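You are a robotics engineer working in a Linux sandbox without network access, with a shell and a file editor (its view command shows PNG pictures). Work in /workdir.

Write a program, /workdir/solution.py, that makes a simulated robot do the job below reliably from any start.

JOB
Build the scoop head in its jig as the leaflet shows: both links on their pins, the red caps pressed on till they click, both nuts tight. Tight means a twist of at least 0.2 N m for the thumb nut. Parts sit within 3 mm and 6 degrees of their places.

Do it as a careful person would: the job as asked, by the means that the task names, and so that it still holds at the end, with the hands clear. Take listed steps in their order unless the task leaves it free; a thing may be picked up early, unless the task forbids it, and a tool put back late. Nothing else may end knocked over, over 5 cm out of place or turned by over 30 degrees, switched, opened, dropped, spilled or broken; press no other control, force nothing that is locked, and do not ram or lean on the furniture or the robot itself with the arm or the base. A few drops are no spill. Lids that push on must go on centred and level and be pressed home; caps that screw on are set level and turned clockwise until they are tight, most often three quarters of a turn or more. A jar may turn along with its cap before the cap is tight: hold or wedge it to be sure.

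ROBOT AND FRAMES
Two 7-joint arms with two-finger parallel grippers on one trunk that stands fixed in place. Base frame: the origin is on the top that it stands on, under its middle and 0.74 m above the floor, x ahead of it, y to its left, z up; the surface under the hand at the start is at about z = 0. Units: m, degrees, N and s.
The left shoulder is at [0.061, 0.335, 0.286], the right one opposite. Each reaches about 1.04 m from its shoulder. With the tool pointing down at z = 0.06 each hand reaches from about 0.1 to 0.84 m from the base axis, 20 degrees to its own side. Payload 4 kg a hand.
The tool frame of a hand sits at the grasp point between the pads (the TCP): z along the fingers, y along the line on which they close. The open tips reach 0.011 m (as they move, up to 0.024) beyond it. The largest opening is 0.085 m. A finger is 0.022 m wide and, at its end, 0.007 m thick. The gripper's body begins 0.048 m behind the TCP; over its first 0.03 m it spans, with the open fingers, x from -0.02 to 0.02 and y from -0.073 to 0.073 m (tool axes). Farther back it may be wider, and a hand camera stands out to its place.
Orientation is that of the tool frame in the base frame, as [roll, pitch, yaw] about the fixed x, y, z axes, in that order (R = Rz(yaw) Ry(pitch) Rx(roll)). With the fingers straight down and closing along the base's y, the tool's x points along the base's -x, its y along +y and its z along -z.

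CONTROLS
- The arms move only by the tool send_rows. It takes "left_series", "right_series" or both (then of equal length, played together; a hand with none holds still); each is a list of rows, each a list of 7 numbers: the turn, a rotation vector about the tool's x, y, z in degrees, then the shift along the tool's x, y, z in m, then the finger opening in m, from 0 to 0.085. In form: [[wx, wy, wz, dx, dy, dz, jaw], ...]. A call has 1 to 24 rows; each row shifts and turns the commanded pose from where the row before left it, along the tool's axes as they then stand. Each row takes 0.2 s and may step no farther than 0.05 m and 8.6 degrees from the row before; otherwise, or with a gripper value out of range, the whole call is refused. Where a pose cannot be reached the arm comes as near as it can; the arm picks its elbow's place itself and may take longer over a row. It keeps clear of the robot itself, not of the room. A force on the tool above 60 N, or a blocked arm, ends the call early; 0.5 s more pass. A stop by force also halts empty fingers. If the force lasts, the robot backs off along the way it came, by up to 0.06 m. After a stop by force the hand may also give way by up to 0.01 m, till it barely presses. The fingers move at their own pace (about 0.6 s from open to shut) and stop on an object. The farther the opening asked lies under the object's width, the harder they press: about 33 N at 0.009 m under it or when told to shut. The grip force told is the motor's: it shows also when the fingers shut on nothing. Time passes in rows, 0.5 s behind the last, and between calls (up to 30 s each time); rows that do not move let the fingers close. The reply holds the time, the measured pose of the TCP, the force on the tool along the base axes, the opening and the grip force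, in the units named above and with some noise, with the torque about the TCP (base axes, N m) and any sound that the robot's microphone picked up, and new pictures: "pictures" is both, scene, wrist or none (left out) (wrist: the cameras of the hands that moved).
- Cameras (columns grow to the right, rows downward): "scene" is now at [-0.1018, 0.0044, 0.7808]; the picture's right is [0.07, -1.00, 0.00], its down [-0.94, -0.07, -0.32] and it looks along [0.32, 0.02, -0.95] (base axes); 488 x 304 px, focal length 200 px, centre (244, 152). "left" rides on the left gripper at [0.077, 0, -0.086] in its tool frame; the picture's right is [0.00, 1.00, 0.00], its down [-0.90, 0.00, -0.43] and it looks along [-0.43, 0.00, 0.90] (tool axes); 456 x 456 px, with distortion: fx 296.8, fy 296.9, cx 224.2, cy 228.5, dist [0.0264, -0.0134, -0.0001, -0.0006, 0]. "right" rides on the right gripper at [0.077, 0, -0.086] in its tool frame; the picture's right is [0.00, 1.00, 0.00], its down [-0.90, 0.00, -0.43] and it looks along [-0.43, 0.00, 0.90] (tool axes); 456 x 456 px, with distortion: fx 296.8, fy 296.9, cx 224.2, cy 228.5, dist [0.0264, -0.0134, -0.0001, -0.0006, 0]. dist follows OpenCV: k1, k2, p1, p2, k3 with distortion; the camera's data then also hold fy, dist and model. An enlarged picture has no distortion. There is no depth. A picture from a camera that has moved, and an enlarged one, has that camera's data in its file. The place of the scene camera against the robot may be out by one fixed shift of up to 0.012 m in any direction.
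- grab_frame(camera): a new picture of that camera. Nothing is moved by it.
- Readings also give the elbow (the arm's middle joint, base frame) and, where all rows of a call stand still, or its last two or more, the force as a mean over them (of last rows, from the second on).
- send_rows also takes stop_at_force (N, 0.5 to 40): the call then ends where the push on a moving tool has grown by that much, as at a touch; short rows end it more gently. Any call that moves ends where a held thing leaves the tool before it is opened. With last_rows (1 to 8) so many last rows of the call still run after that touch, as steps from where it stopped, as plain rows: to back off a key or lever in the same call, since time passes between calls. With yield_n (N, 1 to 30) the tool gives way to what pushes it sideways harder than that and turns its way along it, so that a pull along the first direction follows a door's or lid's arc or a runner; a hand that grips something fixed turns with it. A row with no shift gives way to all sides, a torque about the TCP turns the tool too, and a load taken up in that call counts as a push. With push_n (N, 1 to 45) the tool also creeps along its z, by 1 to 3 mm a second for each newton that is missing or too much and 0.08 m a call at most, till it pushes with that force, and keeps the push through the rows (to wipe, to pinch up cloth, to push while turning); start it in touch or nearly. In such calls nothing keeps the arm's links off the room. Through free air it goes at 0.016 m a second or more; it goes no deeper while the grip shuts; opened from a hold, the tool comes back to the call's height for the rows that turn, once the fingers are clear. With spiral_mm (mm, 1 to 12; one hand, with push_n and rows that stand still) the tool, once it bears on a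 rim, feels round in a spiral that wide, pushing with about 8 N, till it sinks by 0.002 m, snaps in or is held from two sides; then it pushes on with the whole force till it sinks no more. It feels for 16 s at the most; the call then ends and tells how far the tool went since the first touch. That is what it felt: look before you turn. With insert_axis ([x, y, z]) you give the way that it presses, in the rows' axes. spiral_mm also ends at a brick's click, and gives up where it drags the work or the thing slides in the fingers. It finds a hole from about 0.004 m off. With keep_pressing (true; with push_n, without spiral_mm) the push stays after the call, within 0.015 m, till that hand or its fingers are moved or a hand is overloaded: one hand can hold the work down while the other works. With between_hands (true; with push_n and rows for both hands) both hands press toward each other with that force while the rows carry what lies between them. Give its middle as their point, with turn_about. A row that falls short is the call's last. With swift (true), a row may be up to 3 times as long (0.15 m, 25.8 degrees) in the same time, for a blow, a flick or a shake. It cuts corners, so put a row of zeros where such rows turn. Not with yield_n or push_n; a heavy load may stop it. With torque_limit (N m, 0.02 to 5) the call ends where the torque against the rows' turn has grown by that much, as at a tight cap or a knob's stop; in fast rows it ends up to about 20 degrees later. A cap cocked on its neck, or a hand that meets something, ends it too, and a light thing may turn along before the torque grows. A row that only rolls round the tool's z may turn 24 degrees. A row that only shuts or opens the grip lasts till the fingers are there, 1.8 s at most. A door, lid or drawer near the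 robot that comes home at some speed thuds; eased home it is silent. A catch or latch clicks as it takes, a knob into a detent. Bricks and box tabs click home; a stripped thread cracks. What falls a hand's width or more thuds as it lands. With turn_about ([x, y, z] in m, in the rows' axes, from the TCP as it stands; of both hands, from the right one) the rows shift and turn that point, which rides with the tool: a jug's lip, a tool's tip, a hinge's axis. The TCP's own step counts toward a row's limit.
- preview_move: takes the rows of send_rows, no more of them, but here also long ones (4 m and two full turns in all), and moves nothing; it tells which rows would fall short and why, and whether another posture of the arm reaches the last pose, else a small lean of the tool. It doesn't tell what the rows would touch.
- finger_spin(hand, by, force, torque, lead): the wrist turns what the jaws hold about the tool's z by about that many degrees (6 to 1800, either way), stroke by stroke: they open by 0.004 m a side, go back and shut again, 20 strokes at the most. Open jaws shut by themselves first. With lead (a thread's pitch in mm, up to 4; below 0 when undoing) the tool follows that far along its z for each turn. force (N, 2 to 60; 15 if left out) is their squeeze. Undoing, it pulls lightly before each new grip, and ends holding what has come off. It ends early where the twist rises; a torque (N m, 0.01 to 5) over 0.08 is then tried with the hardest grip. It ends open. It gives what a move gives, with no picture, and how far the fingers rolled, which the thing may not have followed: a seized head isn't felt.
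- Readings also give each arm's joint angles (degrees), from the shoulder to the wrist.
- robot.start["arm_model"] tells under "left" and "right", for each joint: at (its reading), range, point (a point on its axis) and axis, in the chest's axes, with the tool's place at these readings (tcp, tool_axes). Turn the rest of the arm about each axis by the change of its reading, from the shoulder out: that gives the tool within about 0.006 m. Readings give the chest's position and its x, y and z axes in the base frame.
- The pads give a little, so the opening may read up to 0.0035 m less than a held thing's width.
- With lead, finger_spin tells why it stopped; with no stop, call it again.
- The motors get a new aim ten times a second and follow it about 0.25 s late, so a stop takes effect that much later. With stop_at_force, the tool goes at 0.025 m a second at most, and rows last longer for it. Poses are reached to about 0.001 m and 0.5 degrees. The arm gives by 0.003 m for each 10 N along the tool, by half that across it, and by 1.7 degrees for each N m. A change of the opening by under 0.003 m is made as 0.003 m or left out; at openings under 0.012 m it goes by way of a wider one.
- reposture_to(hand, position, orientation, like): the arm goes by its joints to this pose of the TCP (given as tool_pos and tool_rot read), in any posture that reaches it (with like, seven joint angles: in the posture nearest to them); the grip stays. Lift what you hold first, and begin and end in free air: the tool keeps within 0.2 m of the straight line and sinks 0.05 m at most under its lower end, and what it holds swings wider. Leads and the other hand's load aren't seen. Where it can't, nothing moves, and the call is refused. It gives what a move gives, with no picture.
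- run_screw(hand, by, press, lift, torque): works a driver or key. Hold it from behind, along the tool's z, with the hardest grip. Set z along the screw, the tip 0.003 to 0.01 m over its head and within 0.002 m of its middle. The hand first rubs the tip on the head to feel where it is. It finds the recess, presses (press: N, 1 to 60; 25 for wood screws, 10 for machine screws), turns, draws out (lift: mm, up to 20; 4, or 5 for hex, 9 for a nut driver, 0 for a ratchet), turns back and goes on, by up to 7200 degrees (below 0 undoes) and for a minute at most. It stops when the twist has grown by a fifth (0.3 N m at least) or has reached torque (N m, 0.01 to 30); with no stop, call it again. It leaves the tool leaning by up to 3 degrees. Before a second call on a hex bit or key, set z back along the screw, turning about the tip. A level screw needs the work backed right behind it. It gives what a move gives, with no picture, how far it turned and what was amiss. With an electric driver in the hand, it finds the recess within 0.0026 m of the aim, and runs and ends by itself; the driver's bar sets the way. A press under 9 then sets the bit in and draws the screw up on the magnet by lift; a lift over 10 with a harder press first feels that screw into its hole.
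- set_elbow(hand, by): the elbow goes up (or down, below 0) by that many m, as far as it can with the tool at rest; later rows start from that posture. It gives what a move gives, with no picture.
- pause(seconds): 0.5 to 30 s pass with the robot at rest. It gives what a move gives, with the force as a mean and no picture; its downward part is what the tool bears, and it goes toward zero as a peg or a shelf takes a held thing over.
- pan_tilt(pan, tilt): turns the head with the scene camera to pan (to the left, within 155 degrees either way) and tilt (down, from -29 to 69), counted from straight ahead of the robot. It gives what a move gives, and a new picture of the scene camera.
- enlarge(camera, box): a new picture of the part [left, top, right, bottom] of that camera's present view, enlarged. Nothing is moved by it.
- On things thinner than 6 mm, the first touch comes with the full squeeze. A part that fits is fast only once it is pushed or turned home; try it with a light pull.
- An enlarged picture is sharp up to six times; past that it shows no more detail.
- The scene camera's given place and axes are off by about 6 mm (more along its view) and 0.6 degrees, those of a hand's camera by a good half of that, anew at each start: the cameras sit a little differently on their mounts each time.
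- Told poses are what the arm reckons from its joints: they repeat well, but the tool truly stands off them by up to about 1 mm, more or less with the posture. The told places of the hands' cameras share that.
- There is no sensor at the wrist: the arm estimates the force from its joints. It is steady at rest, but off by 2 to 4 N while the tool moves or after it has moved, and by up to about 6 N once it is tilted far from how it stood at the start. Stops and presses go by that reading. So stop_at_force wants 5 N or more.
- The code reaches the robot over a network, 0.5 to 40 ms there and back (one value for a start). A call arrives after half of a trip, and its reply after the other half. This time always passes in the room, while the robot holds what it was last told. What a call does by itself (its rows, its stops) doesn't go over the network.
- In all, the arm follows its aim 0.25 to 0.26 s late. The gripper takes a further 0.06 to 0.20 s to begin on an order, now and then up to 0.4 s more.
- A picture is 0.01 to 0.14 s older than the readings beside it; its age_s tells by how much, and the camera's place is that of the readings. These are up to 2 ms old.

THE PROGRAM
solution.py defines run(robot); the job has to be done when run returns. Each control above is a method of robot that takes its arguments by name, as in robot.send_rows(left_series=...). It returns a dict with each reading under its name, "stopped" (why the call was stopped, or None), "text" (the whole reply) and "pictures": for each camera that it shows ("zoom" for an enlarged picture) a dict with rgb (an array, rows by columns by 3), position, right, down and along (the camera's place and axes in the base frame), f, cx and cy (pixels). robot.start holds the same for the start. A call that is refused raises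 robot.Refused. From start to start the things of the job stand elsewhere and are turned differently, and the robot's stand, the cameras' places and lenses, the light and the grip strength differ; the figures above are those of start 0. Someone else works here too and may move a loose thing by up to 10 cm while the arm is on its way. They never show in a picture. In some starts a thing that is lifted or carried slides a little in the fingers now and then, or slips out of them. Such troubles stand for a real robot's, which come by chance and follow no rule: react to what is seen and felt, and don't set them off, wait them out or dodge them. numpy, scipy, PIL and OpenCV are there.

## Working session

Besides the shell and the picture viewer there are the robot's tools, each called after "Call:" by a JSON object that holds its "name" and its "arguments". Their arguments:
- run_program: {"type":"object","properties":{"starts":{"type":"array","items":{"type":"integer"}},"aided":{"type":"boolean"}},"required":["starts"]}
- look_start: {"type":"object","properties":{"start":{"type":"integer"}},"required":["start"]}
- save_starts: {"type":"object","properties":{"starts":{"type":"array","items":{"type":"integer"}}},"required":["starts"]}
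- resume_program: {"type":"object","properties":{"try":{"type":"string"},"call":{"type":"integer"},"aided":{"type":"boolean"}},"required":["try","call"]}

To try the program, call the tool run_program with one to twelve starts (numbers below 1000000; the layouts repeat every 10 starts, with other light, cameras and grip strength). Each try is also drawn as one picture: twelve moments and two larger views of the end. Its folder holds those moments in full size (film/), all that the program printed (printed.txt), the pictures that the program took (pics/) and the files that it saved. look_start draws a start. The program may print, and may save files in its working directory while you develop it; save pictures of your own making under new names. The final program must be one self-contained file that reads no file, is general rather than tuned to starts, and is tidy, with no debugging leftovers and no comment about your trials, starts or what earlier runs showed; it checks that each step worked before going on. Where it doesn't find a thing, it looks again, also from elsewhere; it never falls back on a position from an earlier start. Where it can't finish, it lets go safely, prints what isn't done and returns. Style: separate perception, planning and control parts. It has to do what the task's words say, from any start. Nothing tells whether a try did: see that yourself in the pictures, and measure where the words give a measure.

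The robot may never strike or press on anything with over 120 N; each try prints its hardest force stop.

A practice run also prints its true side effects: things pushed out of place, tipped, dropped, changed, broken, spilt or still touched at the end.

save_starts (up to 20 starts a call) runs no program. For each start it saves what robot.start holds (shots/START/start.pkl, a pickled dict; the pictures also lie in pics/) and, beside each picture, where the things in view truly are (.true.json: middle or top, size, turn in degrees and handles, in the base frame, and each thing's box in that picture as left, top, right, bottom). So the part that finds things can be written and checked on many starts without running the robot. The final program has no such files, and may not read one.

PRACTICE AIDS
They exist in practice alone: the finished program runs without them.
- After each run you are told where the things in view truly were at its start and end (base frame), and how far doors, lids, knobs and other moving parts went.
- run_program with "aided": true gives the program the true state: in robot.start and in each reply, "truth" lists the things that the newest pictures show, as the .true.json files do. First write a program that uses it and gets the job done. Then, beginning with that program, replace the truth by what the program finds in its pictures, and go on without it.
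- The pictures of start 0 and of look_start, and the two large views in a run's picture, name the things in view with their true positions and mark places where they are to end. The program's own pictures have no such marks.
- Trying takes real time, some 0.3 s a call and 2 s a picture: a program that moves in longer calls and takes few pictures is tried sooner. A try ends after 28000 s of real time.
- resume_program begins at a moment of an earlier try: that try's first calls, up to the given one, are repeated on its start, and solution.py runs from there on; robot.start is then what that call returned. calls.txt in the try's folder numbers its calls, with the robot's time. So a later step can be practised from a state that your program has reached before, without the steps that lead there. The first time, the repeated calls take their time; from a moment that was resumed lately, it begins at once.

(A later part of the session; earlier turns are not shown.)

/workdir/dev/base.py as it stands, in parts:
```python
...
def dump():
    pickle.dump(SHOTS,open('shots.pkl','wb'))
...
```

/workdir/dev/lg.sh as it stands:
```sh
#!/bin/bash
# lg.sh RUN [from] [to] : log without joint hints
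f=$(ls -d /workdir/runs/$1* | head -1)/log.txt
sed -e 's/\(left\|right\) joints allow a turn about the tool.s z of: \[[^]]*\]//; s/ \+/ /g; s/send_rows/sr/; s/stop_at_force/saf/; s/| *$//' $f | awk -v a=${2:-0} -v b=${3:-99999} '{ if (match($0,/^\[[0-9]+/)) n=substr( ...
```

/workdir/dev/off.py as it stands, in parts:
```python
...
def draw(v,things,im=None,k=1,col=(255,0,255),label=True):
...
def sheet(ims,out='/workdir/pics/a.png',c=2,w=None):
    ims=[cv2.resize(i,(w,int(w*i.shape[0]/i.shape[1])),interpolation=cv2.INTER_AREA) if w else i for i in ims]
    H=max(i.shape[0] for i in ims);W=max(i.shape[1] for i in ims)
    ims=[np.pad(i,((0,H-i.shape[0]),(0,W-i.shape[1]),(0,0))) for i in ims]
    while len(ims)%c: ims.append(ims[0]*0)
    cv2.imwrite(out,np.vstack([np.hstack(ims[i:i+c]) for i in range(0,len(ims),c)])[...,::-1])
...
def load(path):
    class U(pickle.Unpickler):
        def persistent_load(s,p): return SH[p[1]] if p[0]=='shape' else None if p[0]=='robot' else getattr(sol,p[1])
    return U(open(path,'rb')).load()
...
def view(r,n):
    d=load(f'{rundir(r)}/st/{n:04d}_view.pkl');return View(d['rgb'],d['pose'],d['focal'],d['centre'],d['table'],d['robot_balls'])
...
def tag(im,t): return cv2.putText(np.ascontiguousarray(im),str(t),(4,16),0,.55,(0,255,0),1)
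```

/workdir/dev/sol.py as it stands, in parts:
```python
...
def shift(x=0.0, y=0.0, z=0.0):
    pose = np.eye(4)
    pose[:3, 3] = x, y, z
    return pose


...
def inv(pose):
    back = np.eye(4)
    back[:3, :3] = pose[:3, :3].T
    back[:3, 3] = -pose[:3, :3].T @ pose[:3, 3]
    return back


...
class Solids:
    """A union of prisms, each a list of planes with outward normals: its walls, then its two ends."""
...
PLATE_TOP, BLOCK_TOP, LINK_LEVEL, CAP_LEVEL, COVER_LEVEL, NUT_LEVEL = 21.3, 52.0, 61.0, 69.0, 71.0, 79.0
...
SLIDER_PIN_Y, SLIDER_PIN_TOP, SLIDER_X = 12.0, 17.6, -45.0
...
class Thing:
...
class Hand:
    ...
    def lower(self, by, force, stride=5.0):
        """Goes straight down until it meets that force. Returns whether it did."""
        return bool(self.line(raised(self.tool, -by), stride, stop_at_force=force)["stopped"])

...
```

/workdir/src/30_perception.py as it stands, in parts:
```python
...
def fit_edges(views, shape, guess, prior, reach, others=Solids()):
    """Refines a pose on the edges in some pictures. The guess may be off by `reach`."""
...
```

```bash
cd /workdir; for s in 60 61 62 63 64 65 66 67 68; do W=200 dev/lg.sh 031_start$s | grep -B3 -A1 "'saf': 7}" | cut -c1-200; echo; done | head -80
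```

```text
[229 473s t=306] . sr r 2 {'push_n': 6} [227.6 175.2 95.1] [179.7 0.6 90.2] w 26.0 F [ 0.3 -0.8 0. ] 
[230 475s t=308] . sr r 7 {'saf': 12} [227.2 175.9 79.5] [179.7 0.4 90.2] w 26.0 F [ 0.1 -2.7 7.7] 
[231 477s t=308] . sr r 1 [227.2 176. 79.5] [179.7 0.4 90.2] w 26.0 F [ 0.4 -0.6 5.4] 
[232 479s t=310] . sr r 6 {'saf': 7} [227.1 168.7 79.4] [179.7 0.4 90.1] w 26.0 F [0.9 1.3 4.8] 
[233 482s t=312] . sr r 1 [227.2 168.7 79.3] [179.7 0.5 90.1] w 32.1 F [ 0.9 -0.6 -0.3] 

[225 449s t=294] slide_on left slider (227.3,-125.3,77.7 yaw -90.0 lean 179.8)
[226 455s t=298] . sr l 18 {'saf': 8} [ 227.3 -124.9 78.2] [180. 0.3 -90.1] w 26.1 F [ 1.3 -0.6 1. ] | stopped in row 18 (left hand): the force on the tool changed by as much as was asked; the command
[227 457s t=299] . sr l 1 [ 227.4 -124.9 78.8] [180. 0.3 -90.1] w 26.1 F [ 1.3 -1.1 0.3] 
[228 461s t=301] . sr l 7 {'saf': 7} [ 227.2 -131.2 78.3] [179.9 0.6 -90.1] w 26.1 F [1.1 4.6 0.6] 
[229 464s t=303] . sr l 1 [ 227.2 -131.1 78.3] [179.9 0.6 -90.1] w 32.0 F [ 2.3 -0.5 0. ] 

[253 505s t=331] . sr r 2 {'push_n': 6} [281.8 175.5 91.8] [-179.9 -0.3 45.7] w 26.0 F [-0.6 1.4 -0.5] 
[254 510s t=332] . sr r 6 {'saf': 12} [282. 176. 77.2] [-179.7 -0.2 45.7] w 26.0 F [ 0.3 -0.8 5.2] 
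[255 511s t=333] . sr r 1 [282. 176. 77.3] [-179.7 -0.2 45.7] w 26.0 F [ 0.4 -0.6 4.2] 
[256 515s t=335] . sr r 7 {'saf': 7} [277.9 171.1 77. ] [-179.7 -0.3 45.6] w 26.0 F [3.3 1.5 2.9] 
[257 518s t=336] . sr r 1 [277.9 171. 76.8] [-179.7 -0.2 45.5] w 31.9 F [ 1. -0.4 0.2] 

[205 404s t=257] slide_on right slider (326.9,-72.4,77.2 yaw -0.0 lean 179.7)
[206 410s t=261] . sr r 18 {'saf': 8} [327.2 -72.2 77.7] [-179.9 0.3 -0.1] w 26.0 F [1.3 1.2 5.7] 
[207 411s t=262] . sr r 1 [327.2 -72.2 77.7] [-179.9 0.3 -0.1] w 26.0 F [1.1 1.2 5.7] 
[208 415s t=264] . sr r 7 {'saf': 7} [332.5 -72.7 77.7] [-179.9 0.3 -0.1] w 26.0 F [ 0.7 -0.1 1.5] | stopped in row 7 (right hand): the force on the tool changed by as much as was asked; the commanded
[209 417s t=265] . sr r 1 [332.3 -72.8 76.6] [-179.9 0.3 -0.1] w 32.8 F [1.3 0.6 1.1] 

[189 357s t=223] slide_on right slider (226.9,-26.0,77.4 yaw -90.3 lean 179.2)
[190 364s t=228] . sr r 18 {'saf': 8} [226.3 -26.5 78. ] [179.9 -1. -90.3] w 26.0 F [ 0.4 -0.3 0.6] | stopped in row 18 (right hand): the force on the tool changed by as much as was asked; the command
[191 365s t=228] . sr r 1 [226.2 -26.6 79. ] [179.9 -1.1 -90.3] w 26.0 F [1. 0.2 0.3] 
[192 368s t=230] . sr r 6 {'saf': 7} [226.9 -31.8 79.7] [180. -0.7 -90.2] w 26.0 F [ 1.9 -0.1 -0.5] | stopped in row 6 (right hand): the force on the tool changed by as much as was asked; the commande
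[193 369s t=231] . sr r 1 [227. -31.7 78.4] [180. -0.7 -90.2] w 32.0 F [ 1.2 -0.5 0.8] 

[309 672s t=432] slide_on left slider (226.3,-125.8,76.2 yaw -90.3 lean 179.8)
[310 679s t=437] . sr l 18 {'saf': 8} [ 226.2 -126.6 75.5] [-179.8 -0.4 -90.3] w 26.1 F [ 0.8 -0.9 3. ] | stopped in row 18 (left hand): the force on the tool changed by as much as was asked; the comm
[311 680s t=437] . sr l 1 [ 226.1 -126.5 76.3] [-179.7 -0.4 -90.3] w 26.1 F [-0.1 -0.6 0.8] 
[312 684s t=440] . sr l 7 {'saf': 7} [ 226.7 -131.2 75.8] [-179.8 -0.1 -90.3] w 26.1 F [0.6 0.6 0.9] | stopped in row 7 (left hand): the force on the tool changed by as much as was asked; the commande
[313 686s t=441] . sr l 1 [ 226.7 -131.3 76.8] [-179.8 -0.1 -90.3] w 32.1 F [-0.4 0.9 0.6] 

[916 1729s t=1110] slide_on right slider (249.5,-140.3,77.8 yaw -45.3 lean 179.8)
[917 1733s t=1115] . sr r 18 {'saf': 8} [ 248.8 -140.8 78.1] [-179.8 -0.4 -45.4] w 26.0 F [ 1.4 -0.6 2.7] | stopped in row 18 (right hand): the force on the tool changed by as much as was asked; the c
[918 1734s t=1115] . sr r 1 [ 249.3 -140.7 79.6] [-179.8 -0.4 -45.4] w 26.0 F [ 0.6 -0.1 0.6] 
[919 1736s t=1117] . sr r 7 {'saf': 7} [ 253.5 -144.2 79.3] [-179.7 -0.2 -45.2] w 26.0 F [-0.8 1.4 0.6] | stopped in row 7 (right hand): the force on the tool changed by as much as was asked; the comm
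[920 1737s t=1119] . sr r 1 [ 253.5 -144.2 79.2] [-179.7 -0.2 -45.7] w 32.9 F [-0.3 1. 0.4] 

[313 632s t=388] . sr l 2 {'push_n': 6} [ 228.5 -126.8 92.6] [180. -0.4 90. ] w 26.0 F [-1.6 -0.1 -0.1] 
[314 637s t=390] . sr l 7 {'saf': 12} [ 228.4 -126.6 77.7] [180. -0.2 90. ] w 26.0 F [-2.8 2.3 7. ] 
[315 638s t=391] . sr l 1 [ 228.4 -126.6 77.7] [180. -0.2 90. ] w 26.0 F [-2.7 1.8 5.4] 
[316 643s t=393] . sr l 7 {'saf': 7} [ 228.5 -132.2 77.7] [180. -0.3 90. ] w 26.0 F [-1.2 1.5 3.4] | stopped in row 7 (left hand): the force on the tool changed by as much as was asked; the commanded 
[317 645s t=394] . sr l 1 [ 229.4 -131.9 75.5] [180. -0.3 90. ] w 32.0 F [ 0.6 0.4 -0.3] 

[191 351s t=218] . sr l 2 {'push_n': 6} [227.2 -27.1 91.3] [-179.9 -0.7 -90. ] w 25.9 F [0.6 0.9 1.2] 
[192 354s t=219] . sr l 6 {'saf': 12} [227.5 -27.3 78.7] [-179.9 -0.4 -90. ] w 25.9 F [-0.5 1.8 9.1] 
[193 355s t=220] . sr l 1 [227.5 -27.3 78.7] [-179.9 -0.4 -90. ] w 25.9 F [-0.3 1.4 7.1] 
[194 359s t=222] . sr l 7 {'saf': 7} [228. -32.1 78.3] [-179.9 -0.5 -90. ] w 25.9 F [0.4 1. 4.5] | stopped in row 7 (left hand): the force on the tool changed by as much as was asked; the commanded po
[195 362s t=224] . sr l 1 [228.1 -32. 76.3] [-179.9 -0.5 -90. ] w 31.9 F [0.7 0. 1.9] 
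```

```bash
cd /workdir; ls runs/031_start69 runs/031_start69/film | head -40; grep -h "fit jig" runs/031_start69/log.txt | awk '{print $1,$(NF-15),$(NF-14),$(NF-13),$(NF-12),$(NF-11)}' | cut -c1-100 | awk 'NR%6==0' | head -20; grep -n "jig is not where" runs/031_*/log.txt
```

```text
runs/031_start69:
calls.txt
film
film.png
log.txt
ov
pics
printed.txt
solution.py
st

runs/031_start69/film:
00_0s.png
01_49s.png
02_96s.png
03_198s.png
04_304s.png
05_464s.png
06_636s.png
07_782s.png
08_963s.png
09_1318s.png
10_1687s.png
11_2059s.png
[62 jig [62] (227.2,75.2,0.4 yaw -90.0
[112 jig [112] (231.2,72.0,2.9 yaw -90.0
[241 [241] (227.5,74.5,0.1 yaw -89.9 lean
[451 451] (227.3,74.2,-0.3 yaw -90.0 lean
[677 [676, 677] (228.0,75.5,0.9 yaw -89.9
[904 904] (227.3,75.0,-0.0 yaw -89.9 lean
[1143 [1143] (227.2,74.8,0.3 yaw -89.9 lean
[1228 jig [1228] (227.1,75.4,0.4 yaw -89.9
[1323 jig [1323] (227.3,75.4,0.5 yaw -89.9
runs/031_start62/log.txt:479:[323 645s t=423]   !! Trouble the jig is not where it was
runs/031_start66/log.txt:1791:[1354 2380s t=1559]   !! Trouble the jig is not where it was
```

```bash
cd /workdir/dev; cat > sliderbench.py <<'E'
from off import *
import multiprocessing as mp
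def work(f):
    run=f.split('/')[3]; ns,shape,guess,prior,reach,pieces,res=load(f)
    if prior[0,0]>0.3 or prior[2,2]<50: return None
    try: vs=[view(run,n) for n in ns]
    except Exception: return None
    out=[]
    for d in range(-12,13,2):
        fit=fit_edges(vs,shape,res@shift(d),prior,3,Solids(pieces))
        out.append(((inv(res)@fit.pose)[0,3],fit.support))
    return run,ns,np.array(out)
if __name__=='__main__':
    F=[f for r in('029','031') for f in sorted(glob.glob(f'/workdir/runs/{r}_*/st/*_fit_slider.pkl'))]
    with mp.Pool(2) as p: R=[r for r in p.map(work,F,4) if r]
    pickle.dump(R,open('sliderbench.pkl','wb'))
    print(len(F),len(R))
    gaps=[]
    for run,ns,o in R:
        true=o[6,1]; far=o[abs(o[:,0])>1.5]
        if len(far): 
            g=true-far[:,1].max(); gaps.append(g)
            if g<0.05: print(run,ns,round(true,2),[(round(x,1),round(s,2)) for x,s in far[np.argsort(-far[:,1])[:3]]])
    print(np.percentile(gaps,[0,5,25,50,75]).round(2).tolist())
    print('converge from',[(d,int(100*np.mean([abs(o[i,0])<1 for _,_,o in R]))) for i,d in enumerate(range(-12,13,2))])
E
time timeout 550 python3 sliderbench.py
```

```text
262 243
029_start50 [350] 0.89 [(13.2, 1.0), (7.2, 0.89), (7.2, 0.89)]
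029_start50 [378] 0.92 [(10.9, 1.0), (6.0, 0.63), (6.1, 0.59)]
029_start50 [410] 1.0 [(10.1, 0.97), (10.1, 0.97), (-1.8, 0.73)]
029_start51 [310, 311] 0.57 [(7.5, 0.69), (7.5, 0.56), (3.7, 0.51)]
029_start51 [362, 363] 0.0 [(10.7, 0.68), (10.7, 0.68), (10.7, 0.68)]
029_start51 [429] 1.0 [(13.8, 1.0), (-10.3, 0.83), (-4.0, 0.83)]
029_start51 [459] 1.0 [(5.2, 1.0), (5.2, 1.0), (-5.2, 0.43)]
029_start51 [515] 0.81 [(11.2, 1.0), (11.2, 1.0), (4.2, 0.7)]
029_start52 [432] 0.76 [(-3.8, 0.91), (-3.9, 0.91), (-3.8, 0.9)]
029_start52 [479, 480] 0.78 [(-8.9, 0.73), (-5.3, 0.7), (-9.2, 0.69)]
029_start52 [623, 624] 0.91 [(13.6, 0.88), (9.2, 0.85), (11.7, 0.85)]
029_start52 [858] 1.0 [(6.3, 1.0), (6.3, 1.0), (-10.6, 0.33)]
029_start52 [894] 0.91 [(11.0, 1.0), (5.2, 0.72), (7.8, 0.64)]
029_start53 [391, 392] 0.0 [(4.5, 1.0), (11.0, 0.73), (11.0, 0.69)]
029_start53 [592] 0.94 [(7.3, 0.91), (7.2, 0.91), (-4.6, 0.91)]
029_start54 [431, 432] 0.96 [(-7.6, 1.0), (-7.7, 1.0), (3.4, 0.77)]
029_start54 [575] 1.0 [(5.0, 1.0), (5.0, 1.0), (-6.0, 0.24)]
029_start56 [258, 259] 0.0 [(2.7, 1.0), (2.7, 1.0), (9.3, 0.68)]
029_start56 [298, 299] 1.0 [(3.3, 1.0), (7.4, 0.66), (7.4, 0.66)]
029_start56 [364] 1.0 [(4.9, 1.0), (4.9, 1.0), (-6.0, 0.24)]
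029_start56 [422] 0.97 [(7.2, 1.0), (7.6, 1.0), (12.6, 0.93)]
029_start57 [378, 379] 0.0 [(3.4, 1.0), (7.0, 0.75), (7.1, 0.75)]
029_start57 [443, 444] 0.83 [(4.6, 0.9), (6.7, 0.71), (6.7, 0.71)]
029_start57 [481] 0.85 [(-10.3, 0.83), (7.2, 0.79), (7.2, 0.79)]
029_start57 [526] 0.96 [(10.3, 1.0), (7.0, 0.97), (6.9, 0.91)]
029_start57 [558] 0.96 [(12.6, 1.0), (12.6, 1.0), (-2.1, 0.94)]
029_start58 [293, 294] 0.0 [(2.7, 0.79), (2.8, 0.74), (9.7, 0.69)]
029_start58 [356] 0.96 [(13.4, 1.0), (4.5, 0.95), (4.5, 0.95)]
029_start58 [441] 0.86 [(14.3, 1.0), (-3.4, 0.88), (-3.4, 0.87)]
029_start59 [329, 330] 0.69 [(-12.8, 0.72), (9.1, 0.66), (11.9, 0.65)]
029_start59 [357, 358] 0.54 [(-1.7, 0.6), (-1.7, 0.57), (3.0, 0.52)]
029_start59 [408, 409] 0.54 [(2.8, 0.5), (-9.5, 0.49), (-12.3, 0.49)]
029_start59 [435, 436] 0.54 [(-1.6, 0.66), (-5.6, 0.54), (-9.8, 0.53)]
029_start59 [462, 463] 0.59 [(-2.1, 0.85), (-2.1, 0.85), (-10.5, 0.74)]
029_start59 [514, 515] 0.57 [(-10.5, 0.78), (-2.2, 0.72), (-2.2, 0.71)]
029_start59 [541, 542] 0.58 [(-2.2, 0.7), (-2.2, 0.7), (-10.2, 0.62)]
029_start59 [570, 571] 0.67 [(-2.2, 0.81), (-2.2, 0.81), (-10.0, 0.73)]
029_start59 [616, 617] 0.0 [(4.1, 1.0), (4.1, 1.0), (7.4, 0.88)]
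029_start59 [699] 0.96 [(13.7, 1.0), (-10.5, 0.92), (-10.5, 0.92)]
029_start59 [726] 1.0 [(7.8, 1.0), (7.8, 1.0), (4.6, 0.81)]
029_start59 [770] 0.96 [(12.2, 1.0), (12.2, 1.0), (-4.7, 0.82)]
031_start60 [478] 0.96 [(13.5, 1.0), (-10.6, 0.95), (-10.6, 0.95)]
031_start60 [593] 0.98 [(10.3, 1.0), (10.3, 1.0), (7.3, 0.97)]
031_start61 [472, 473] 0.0 [(7.3, 0.77), (7.3, 0.77), (7.4, 0.77)]
031_start62 [593] 0.59 [(13.8, 1.0), (7.7, 0.58), (7.7, 0.53)]
031_start62 [627] 0.42 [(10.8, 0.91), (6.5, 0.66), (6.5, 0.66)]
031_start63 [364, 365] 0.0 [(8.8, 0.72), (8.8, 0.72), (8.8, 0.72)]
031_start63 [440, 441] 0.0 [(3.7, 0.88), (3.8, 0.88), (3.9, 0.88)]
031_start63 [586] 0.93 [(8.1, 0.9), (8.1, 0.9), (-3.6, 0.74)]
031_start64 [312, 313] 0.0 [(6.7, 0.69), (9.3, 0.66), (9.4, 0.66)]
031_start64 [362, 363] 0.0 [(2.6, 0.9), (10.8, 0.73), (10.8, 0.73)]
031_start64 [402] 1.0 [(-3.5, 1.0), (-8.0, 0.26), (-10.0, 0.24)]
031_start64 [432] 1.0 [(-5.5, 1.0), (-5.6, 1.0), (-5.5, 1.0)]
031_start64 [490] 0.73 [(5.9, 1.0), (5.9, 1.0), (-6.2, 0.89)]
031_start65 [620] 1.0 [(4.3, 1.0), (4.3, 1.0), (-4.6, 0.26)]
031_start66 [1059, 1060] 0.93 [(2.6, 1.0), (2.6, 1.0), (9.2, 0.66)]
031_start66 [1091, 1092] 0.25 [(11.2, 0.63), (10.7, 0.47), (7.3, 0.4)]
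031_start66 [1406] 1.0 [(-3.7, 1.0), (-3.7, 1.0), (-8.3, 0.55)]
031_start66 [1444] 0.0 [(-4.0, 1.0), (-4.0, 1.0), (-9.5, 0.55)]
031_start67 [457, 458] 0.61 [(-2.8, 0.79), (-2.9, 0.79), (7.0, 0.76)]
031_start67 [468] 0.58 [(-3.8, 0.96), (-3.8, 0.96), (-3.8, 0.96)]
031_start67 [537, 538] 0.34 [(-4.4, 0.81), (-4.3, 0.81), (2.4, 0.44)]
031_start67 [549] 0.69 [(-4.8, 0.92), (-4.8, 0.92), (-10.0, 0.67)]
031_start67 [600] 0.0 [(-5.1, 1.0), (-5.1, 1.0), (-10.0, 0.29)]
031_start67 [637] 0.72 [(-6.0, 1.0), (3.5, 1.0), (-6.0, 0.96)]
031_start67 [692] 0.75 [(5.0, 1.0), (-6.6, 0.88), (-6.6, 0.83)]
031_start68 [355, 356] 0.0 [(7.1, 0.72), (7.0, 0.72), (9.4, 0.72)]
031_start68 [397] 0.96 [(13.8, 1.0), (10.2, 1.0), (4.8, 0.95)]
031_start69 [283, 284] 0.59 [(-3.5, 0.87), (-3.5, 0.87), (-3.5, 0.87)]
031_start69 [312, 313] 0.62 [(-3.7, 0.88), (-3.7, 0.87), (-3.7, 0.87)]
031_start69 [340, 341] 0.63 [(-3.2, 0.85), (-3.1, 0.85), (-3.2, 0.85)]
031_start69 [394, 395] 0.72 [(-5.1, 0.95), (-5.1, 0.95), (-9.0, 0.73)]
031_start69 [422, 423] 0.78 [(-4.8, 0.92), (-4.8, 0.92), (-13.3, 0.68)]
031_start69 [450, 451] 0.74 [(-4.4, 0.92), (-4.4, 0.92), (-13.1, 0.73)]
031_start69 [503, 504] 0.68 [(-4.5, 0.93), (-4.5, 0.93), (-4.5, 0.91)]
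031_start69 [533, 534] 0.69 [(-4.2, 0.94), (-4.2, 0.91), (-4.2, 0.91)]
031_start69 [561, 562] 0.66 [(-3.9, 0.94), (-4.0, 0.94), (-4.0, 0.94)]
031_start69 [619, 620] 0.54 [(-12.8, 0.73), (-8.1, 0.69), (-3.6, 0.68)]
031_start69 [648, 649] 0.52 [(-4.0, 0.69), (-4.1, 0.69), (-4.0, 0.68)]
031_start69 [676, 677] 0.55 [(-4.2, 0.77), (-4.2, 0.77), (-4.2, 0.77)]
031_start69 [732, 733] 0.39 [(-5.3, 0.62), (-5.3, 0.59), (8.2, 0.38)]
031_start69 [761, 762] 0.39 [(-5.5, 0.73), (-5.5, 0.72), (-5.5, 0.7)]
031_start69 [790, 791] 0.38 [(-5.7, 0.6), (-5.7, 0.47), (-5.7, 0.44)]
031_start69 [846, 847] 0.4 [(-5.9, 0.6), (-5.9, 0.52), (-5.9, 0.47)]
031_start69 [874, 875] 0.39 [(-6.2, 0.65), (-6.2, 0.64), (-6.2, 0.45)]
031_start69 [903, 904] 0.36 [(-6.3, 0.57), (-6.2, 0.46), (-6.2, 0.45)]
031_start69 [976, 977] 0.54 [(-6.8, 0.83), (-6.8, 0.82), (-6.8, 0.81)]
031_start69 [1004, 1005] 0.51 [(-7.3, 0.83), (-7.2, 0.82), (-7.3, 0.82)]
031_start69 [1034, 1035] 0.53 [(-7.7, 0.83), (-7.7, 0.82), (-7.7, 0.81)]
031_start69 [1088, 1089] 0.44 [(-7.6, 0.62), (-7.6, 0.61), (-7.6, 0.43)]
031_start69 [1117, 1118] 0.41 [(-7.7, 0.63), (-7.8, 0.58), (9.8, 0.4)]
031_start69 [1143] 0.43 [(-10.4, 0.71), (-10.4, 0.7), (-10.3, 0.69)]
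031_start69 [1146] 0.43 [(-10.6, 0.46), (-10.8, 0.46), (-10.9, 0.46)]
031_start69 [1149] 0.53 [(-7.9, 0.77), (-7.9, 0.77), (-7.9, 0.76)]
031_start69 [1198, 1199] 0.44 [(-7.6, 0.52), (-7.6, 0.49), (-11.8, 0.41)]
031_start69 [1222] 0.52 [(-8.1, 0.65), (-8.2, 0.65), (-8.2, 0.63)]
031_start69 [1225] 0.46 [(-10.0, 0.57), (-10.0, 0.56), (-10.0, 0.56)]
031_start69 [1228] 0.41 [(-9.0, 0.56), (-9.0, 0.56), (-7.0, 0.44)]
031_start69 [1252, 1253] 0.52 [(-8.1, 0.82), (-8.0, 0.81), (-8.0, 0.81)]
031_start69 [1264] 0.41 [(-10.7, 0.5), (-10.6, 0.49), (-10.8, 0.47)]
031_start69 [1284, 1285] 0.48 [(-2.3, 0.58), (-2.3, 0.52), (4.9, 0.49)]
031_start69 [1295] 0.53 [(-7.0, 0.58), (-8.0, 0.58), (-8.1, 0.57)]
031_start69 [1323] 0.42 [(-9.9, 0.81), (-11.8, 0.74), (7.8, 0.74)]
031_start69 [1377] 0.48 [(-8.4, 0.92), (-8.4, 0.92), (-8.4, 0.92)]
031_start69 [1511] 0.5 [(10.0, 1.0), (10.0, 1.0), (-10.5, 0.83)]
[-1.0, -0.69, -0.13, 0.12, 0.2]
converge from [(-12, 0), (-10, 0), (-8, 0), (-6, 0), (-4, 6), (-2, 78), (0, 99), (2, 76), (4, 0), (6, 0), (8, 0), (10, 0), (12, 0)]
real	0m29.535s
user	0m50.478s
sys	0m7.527s
```

```bash
cd /workdir/dev; cat > _v.py <<'E'
from off import *
ims=[]
for run,n in (('029_start51',363),('031_start69',284),('031_start67',458),('031_start69',241)):
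    f=sorted(glob.glob(f'/workdir/runs/{run}/st/{n:04d}_fit_slider.pkl'))[0]
    ns,shape,guess,prior,reach,pieces,res=load(f)
    v=view(run,ns[0]); im=draw(v,[Thing(shape,res)],k=1,label=False); ims.append(tag(im,f'{run} {ns[0]}'))
sheet(ims,w=700)
E
python3 _v.py
```

```text
(no output)
```

View /workdir/pics/a.png

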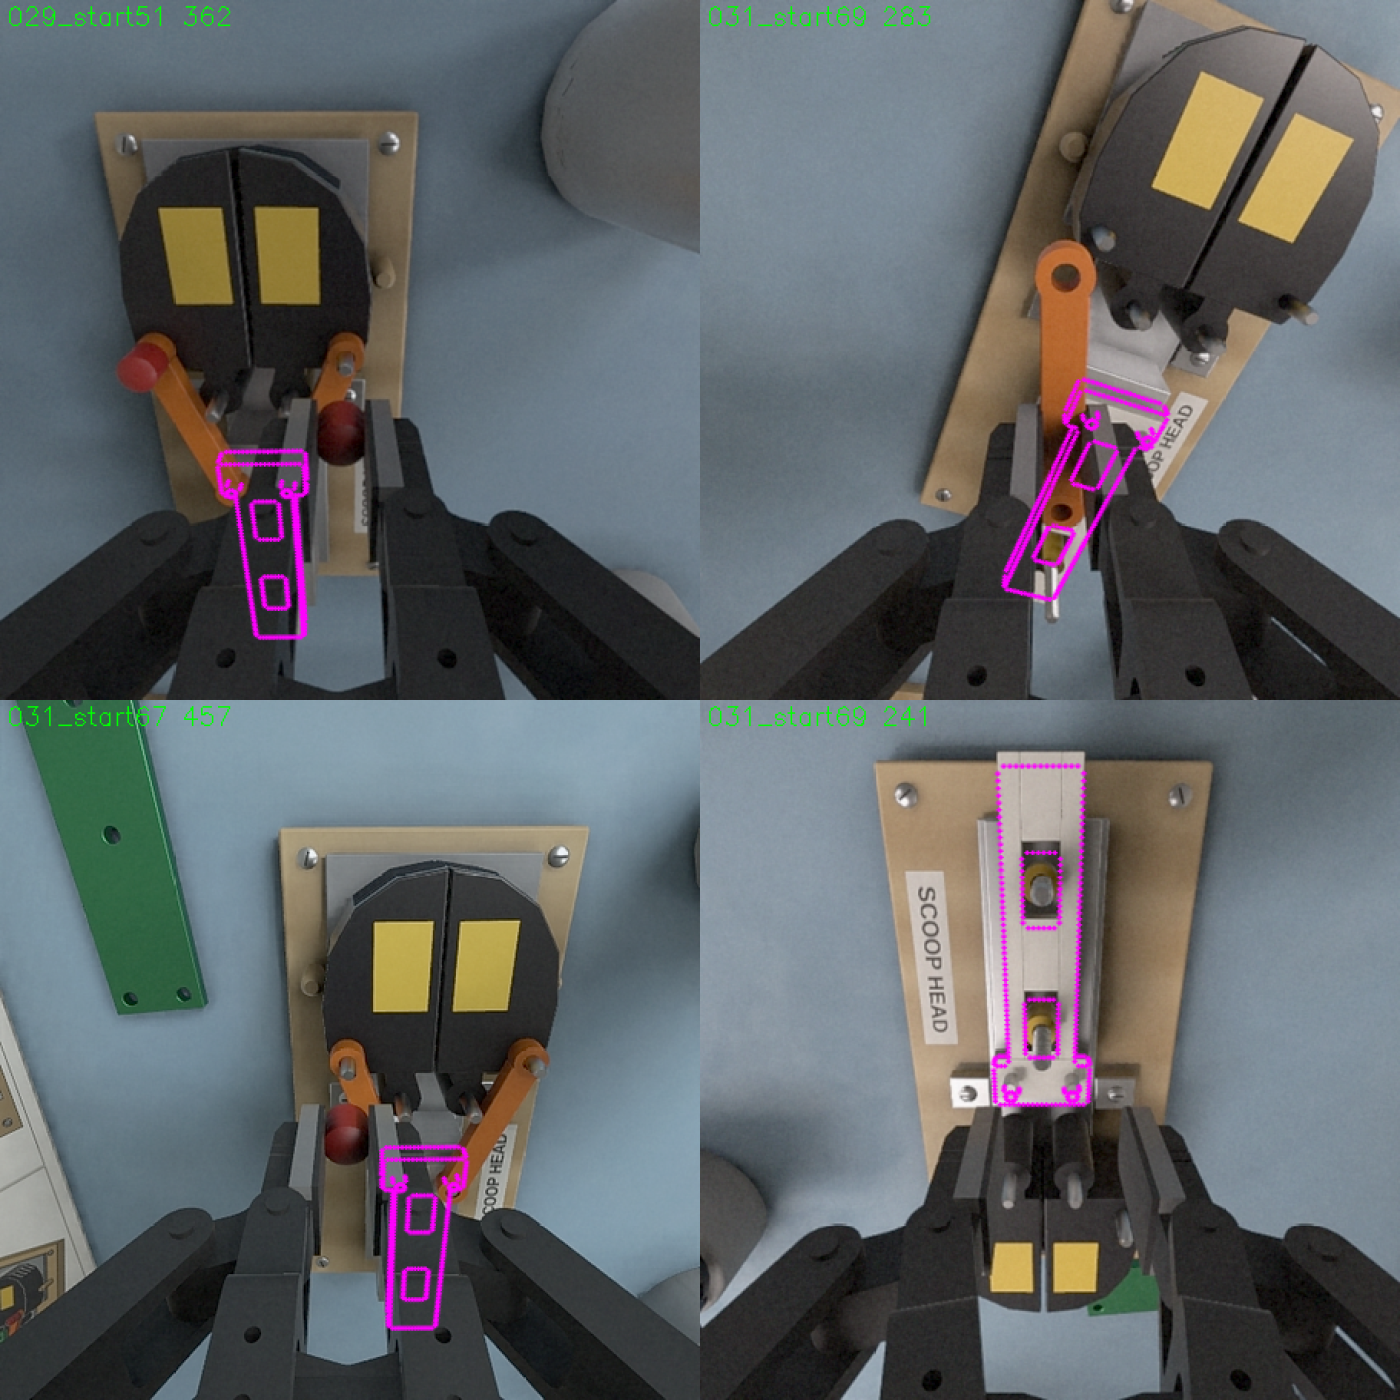

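```bash
cd /workdir/dev; cat > sliderbench.py <<'E'
from off import *
import multiprocessing as mp
def work(f):
    run=f.split('/')[3]; ns,shape,guess,prior,reach,pieces,res=load(f)
    if prior[0,0]>0.3 or prior[2,2]<50: return None
    try: vs=[view(run,n) for n in ns]
    except Exception: return None
    jig=load(f.replace('fit_slider','fit_jig'))[-1]
    out=[]
    for d in (1,-2,-5,-8,-11):
        fit=fit_edges(vs,shape,jig@shift(SLIDER_X+d,0,BLOCK_TOP),prior,3,Solids(pieces))
        out.append(((inv(jig)@fit.pose)[0,3]-SLIDER_X,fit.support,fit.shown,fit.information[0,0]))
    return run,ns,np.array(out),(inv(jig)@res)[0,3]-SLIDER_X
if __name__=='__main__':
    F=[f for r in('029','031') for f in sorted(glob.glob(f'/workdir/runs/{r}_*/st/*_fit_slider.pkl'))]
    with mp.Pool(2) as p: R=[r for r in p.map(work,F,4) if r]
    pickle.dump(R,open('sliderbench.pkl','wb'))
    for run,ns,o,rec in R:
        if len(ns)==1 and o[:,2].max()>.25 or len(ns)==2 and run[-2:] in('59','69') and ns[0]<700:
            b=o[o[:,1].argmax()]; far=o[abs(o[:,0]-b[0])>1.5]
            print(run[-2:],ns,f'rec {rec:.1f} best {b[0]:.1f} sup {b[1]:.2f} shown {b[2]:.2f} info {b[3]:.0f} gap {b[1]-far[:,1].max():.2f}')
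E
time timeout 550 python3 sliderbench.py
```

```text
50 [206] rec 0.8 best 0.8 sup 0.97 shown 0.54 info 79 gap 0.27
50 [258] rec 0.1 best 0.1 sup 0.93 shown 0.37 info 139 gap 0.31
50 [294] rec -0.1 best -0.3 sup 0.91 shown 0.64 info 29 gap 0.14
50 [318] rec 0.2 best 0.1 sup 0.94 shown 0.34 info 58 gap 0.22
51 [239] rec 0.4 best 0.4 sup 0.93 shown 0.58 info 65 gap 0.26
51 [289] rec 0.5 best 0.4 sup 0.82 shown 0.44 info 60 gap 0.15
52 [432] rec 2.7 best -1.2 sup 0.89 shown 0.40 info 144 gap 0.09
52 [489] rec -0.6 best -0.6 sup 0.95 shown 0.36 info 115 gap 0.27
52 [632] rec -1.1 best -1.3 sup 0.87 shown 0.73 info 26 gap 0.10
52 [675] rec -0.6 best -0.6 sup 0.93 shown 0.43 info 57 gap 0.27
53 [234] rec 1.1 best 1.1 sup 0.85 shown 0.43 info 139 gap 0.25
53 [285] rec 0.3 best 0.3 sup 0.81 shown 0.36 info 103 gap 0.12
53 [354] rec 0.1 best -0.0 sup 0.67 shown 0.49 info 66 gap 0.07
53 [404] rec -0.2 best -0.3 sup 0.50 shown 0.26 info 55 gap 0.02
54 [215] rec -1.1 best -1.1 sup 0.94 shown 0.45 info 81 gap 0.21
54 [344] rec -0.4 best -0.4 sup 0.93 shown 0.42 info 67 gap 0.24
54 [442] rec -0.4 best -0.5 sup 0.94 shown 0.25 info 82 gap 0.24
54 [548] rec -0.4 best -0.4 sup 0.65 shown 0.48 info 51 gap 0.21
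56 [213] rec 0.8 best 0.8 sup 0.94 shown 0.41 info 145 gap 0.31
56 [240] rec 0.1 best 0.1 sup 0.93 shown 0.37 info 141 gap 0.27
56 [269] rec -0.3 best -0.4 sup 0.84 shown 0.25 info 78 gap 0.26
57 [279] rec 1.1 best 1.1 sup 0.92 shown 0.40 info 151 gap 0.35
57 [328] rec -0.2 best -0.5 sup 0.84 shown 0.48 info 48 gap 0.18
58 [219] rec 0.7 best 0.7 sup 0.98 shown 0.50 info 82 gap 0.25
58 [275] rec 0.8 best 0.8 sup 0.94 shown 0.36 info 154 gap 0.25
58 [306] rec 0.7 best 0.7 sup 0.90 shown 0.24 info 75 gap 0.18
59 [239, 240] rec 1.4 best 1.4 sup 0.90 shown 0.30 info 414 gap 0.22
59 [248] rec 1.5 best 1.5 sup 0.98 shown 0.49 info 68 gap 0.24
59 [301, 302] rec 1.5 best 1.5 sup 0.96 shown 0.47 info 449 gap 0.16
59 [329, 330] rec 0.8 best -12.0 sup 0.74 shown 0.36 info 47 gap 0.04
59 [357, 358] rec 0.0 best -1.7 sup 0.61 shown 0.46 info 282 gap 0.07
59 [408, 409] rec 0.0 best 0.0 sup 0.54 shown 0.46 info 313 gap 0.06
59 [435, 436] rec -0.0 best -1.6 sup 0.66 shown 0.44 info 301 gap 0.11
59 [462, 463] rec -0.1 best -2.1 sup 0.85 shown 0.44 info 325 gap 0.11
59 [514, 515] rec 0.0 best -2.1 sup 0.89 shown 0.45 info 420 gap 0.18
59 [541, 542] rec 0.0 best -2.1 sup 0.76 shown 0.45 info 392 gap 0.01
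59 [570, 571] rec -0.0 best -2.2 sup 0.89 shown 0.45 info 436 gap 0.14
59 [600] rec -0.2 best -0.2 sup 0.92 shown 0.37 info 146 gap 0.19
59 [616, 617] rec -0.2 best 3.7 sup 1.00 shown 0.01 info 17 gap 1.00
59 [666, 667] rec 0.5 best 0.5 sup 0.71 shown 0.06 info 56 gap 0.20
59 [676] rec -0.3 best -0.4 sup 0.83 shown 0.38 info 45 gap 0.06
60 [271] rec 1.0 best 1.0 sup 0.97 shown 0.51 info 81 gap 0.21
60 [390] rec 0.2 best 0.2 sup 0.97 shown 0.36 info 145 gap 0.26
60 [420] rec -0.5 best -0.7 sup 0.92 shown 0.58 info 29 gap 0.12
60 [450] rec 0.2 best 0.1 sup 0.87 shown 0.44 info 45 gap 0.08
61 [317] rec 0.9 best 0.9 sup 0.95 shown 0.53 info 79 gap 0.26
61 [374] rec 0.6 best 0.6 sup 0.94 shown 0.46 info 66 gap 0.24
61 [485] rec 0.6 best 0.5 sup 0.84 shown 0.30 info 65 gap 0.19
62 [300] rec 1.2 best 1.2 sup 0.90 shown 0.40 info 116 gap 0.30
62 [368] rec -0.1 best -0.2 sup 0.67 shown 0.47 info 53 gap 0.05
62 [397] rec -0.4 best -0.4 sup 0.71 shown 0.79 info 38 gap 0.15
62 [560] rec -1.2 best -1.2 sup 0.53 shown 0.43 info 54 gap 0.00
63 [281] rec 1.1 best 1.1 sup 0.93 shown 0.53 info 63 gap 0.20
63 [338] rec 1.2 best 1.2 sup 0.94 shown 0.38 info 144 gap 0.23
64 [236] rec 0.0 best 0.0 sup 0.91 shown 0.53 info 58 gap 0.22
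64 [295] rec 0.3 best 0.2 sup 0.68 shown 0.51 info 46 gap 0.12
64 [323] rec 0.6 best 0.4 sup 0.66 shown 0.34 info 35 gap 0.15
65 [346] rec 0.9 best 0.9 sup 0.99 shown 0.51 info 82 gap 0.26
65 [405] rec 0.9 best 0.9 sup 0.86 shown 0.52 info 61 gap 0.26
65 [458] rec 0.7 best 0.6 sup 0.96 shown 0.51 info 44 gap 0.15
66 [953] rec 0.6 best 0.6 sup 0.98 shown 0.47 info 83 gap 0.28
66 [983] rec 0.7 best 0.6 sup 0.84 shown 0.47 info 71 gap 0.26
67 [361] rec -0.2 best -0.2 sup 0.96 shown 0.51 info 79 gap 0.21
67 [421] rec -0.1 best -0.1 sup 0.95 shown 0.36 info 139 gap 0.28
68 [246] rec 0.7 best 0.7 sup 0.93 shown 0.40 info 135 gap 0.27
68 [307] rec 0.5 best 0.5 sup 0.99 shown 0.36 info 160 gap 0.28
68 [339] rec 0.2 best 0.1 sup 0.90 shown 0.62 info 25 gap 0.19
68 [365] rec 0.5 best 0.5 sup 0.79 shown 0.31 info 49 gap 0.26
69 [283, 284] rec -2.1 best -5.6 sup 0.87 shown 0.23 info 329 gap 0.16
69 [312, 313] rec -1.9 best -5.6 sup 0.87 shown 0.24 info 345 gap 0.22
69 [340, 341] rec -2.5 best -5.6 sup 0.85 shown 0.22 info 331 gap 0.08
69 [394, 395] rec -0.2 best -5.3 sup 0.95 shown 0.47 info 417 gap 0.22
69 [422, 423] rec -0.2 best -5.0 sup 0.91 shown 0.47 info 395 gap 0.15
69 [450, 451] rec -0.3 best -4.7 sup 0.91 shown 0.47 info 404 gap 0.14
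69 [503, 504] rec -0.6 best -5.0 sup 0.87 shown 0.23 info 250 gap 0.09
69 [533, 534] rec -0.6 best -4.8 sup 0.89 shown 0.24 info 252 gap 0.16
69 [561, 562] rec -1.0 best -4.9 sup 0.90 shown 0.25 info 268 gap 0.19
69 [619, 620] rec -0.8 best -4.4 sup 0.74 shown 0.26 info 171 gap 0.05
69 [648, 649] rec -0.5 best -4.6 sup 0.71 shown 0.28 info 185 gap 0.10
69 [676, 677] rec -0.8 best -5.0 sup 0.76 shown 0.25 info 184 gap 0.06
69 [1143] rec 2.6 best -7.7 sup 0.57 shown 0.35 info 71 gap 0.12
69 [1146] rec 2.9 best -8.1 sup 0.42 shown 0.66 info 48 gap 0.03
69 [1149] rec 0.1 best -7.8 sup 0.47 shown 0.51 info 58 gap 0.08
69 [1222] rec 0.0 best 1.3 sup 0.53 shown 0.35 info 25 gap 0.04
69 [1225] rec 1.6 best -8.3 sup 0.50 shown 0.46 info 58 gap 0.00
69 [1228] rec 0.8 best -8.3 sup 0.46 shown 0.61 info 60 gap 0.08
69 [1264] rec 2.2 best -8.3 sup 0.40 shown 0.56 info 17 gap 0.03
69 [1295] rec -0.7 best -2.9 sup 0.50 shown 0.37 info 19 gap 0.04
real	0m11.854s
user	0m20.699s
sys	0m2.588s
```

```bash
cd /workdir/dev; python3 - <<'E'
import pickle,numpy as np
R=pickle.load(open('sliderbench.pkl','rb'))
last=None
for run,ns,o,rec in R:
    if run[-2:] in('59','69'): continue
    if run!=last: print('\n'+run[-2:],end=' '); last=run; bel=0
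    ok=o[(o[:,2]>.15)&(o[:,1]>.65)]
    if len(ok):
        b=ok[(ok[:,1]-.008*abs(ok[:,0]-bel)).argmax()]; bel=b[0]
        print(f"{'LA'[len(ns)-1]}{b[0]:.1f}({b[1]*100:.0f},{b[2]*100:.0f})",end=' ')
    else: print('LA'[len(ns)-1].lower()+f'[{o[:,2].max()*100:.0f}]',end=' ')
E
```

```text
50 A1.3(95,28) L0.8(97,54) A1.1(95,48) L0.1(93,37) A-0.4(94,28) L-0.3(91,64) a[5] L0.1(94,34) l[10] l[14] l[14] 
51 A1.1(91,28) L0.4(93,58) A0.3(89,19) L0.4(82,44) a[1] l[13] a[0] l[15] l[10] l[7] l[14] 
52 A1.3(93,52) L-1.2(89,40) A0.0(76,46) L-0.6(95,36) A-1.8(95,20) L-1.3(87,73) A-0.6(90,22) L-0.6(93,43) l[10] l[7] l[14] 
53 A1.5(93,54) L1.1(85,43) A1.3(97,47) L0.3(81,36) a[28] L-0.0(67,49) a[0] l[31] l[10] l[14] l[19] 
54 A1.2(86,29) L-1.1(94,45) A-1.1(95,17) L-0.5(93,42) a[2] L-0.5(94,25) a[0] L-0.4(65,48) l[10] l[9] l[13] 
56 A1.9(90,54) L0.8(94,41) A1.1(97,46) L0.1(93,37) a[0] L-0.4(84,25) a[1] l[13] l[10] l[9] L-7.1(74,16) 
57 A1.2(92,49) L1.1(92,40) A0.9(81,19) L-0.5(84,48) a[0] L-0.1(91,15) a[0] l[14] l[10] l[14] l[15] 
58 A0.9(93,28) L0.7(98,50) A1.1(99,48) L0.8(94,36) a[0] L0.7(90,24) a[1] L0.7(100,15) l[10] l[8] l[17] 
60 A1.2(90,31) L1.0(97,51) A1.4(98,45) L0.2(97,36) A-0.3(92,25) L-0.7(92,58) a[6] L0.1(87,44) l[10] l[14] l[15] 
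61 A1.4(93,30) L0.9(95,53) A0.8(91,20) L0.6(94,46) a[1] L0.7(94,21) a[1] L0.5(84,30) l[10] l[11] l[13] 
62 A1.5(95,51) L1.2(90,40) A0.8(87,20) L-0.2(67,47) A-1.2(71,25) L-0.5(70,79) a[25] l[46] l[10] l[14] l[13] 
63 A1.5(93,28) L1.1(93,53) A1.5(97,48) L1.2(94,38) a[0] l[14] a[0] l[13] l[10] l[15] L-0.3(93,15) 
64 A1.4(92,30) L0.0(91,53) A-0.0(84,21) L0.2(68,51) a[0] L0.4(66,34) a[1] l[14] l[10] l[8] l[17] 
65 A1.4(92,27) L0.9(99,51) A0.9(92,19) L0.9(86,52) a[3] L0.6(96,51) a[1] L0.3(95,19) l[11] l[14] l[14] 
66 A1.3(92,27) L0.6(98,47) A0.6(91,20) L0.6(84,47) a[1] L0.2(95,18) a[1] l[17] l[9] l[7] l[14] 
67 A0.8(97,29) L-0.2(96,51) A0.1(73,48) L-0.1(95,36) a[2] L-0.1(96,15) a[1] L-0.1(94,17) l[10] l[14] l[14] 
68 A1.6(94,50) L0.7(93,40) A0.9(97,47) L0.5(99,36) A0.5(95,27) L0.1(90,62) a[0] L0.5(79,31) l[10] l[11] l[14] 
```

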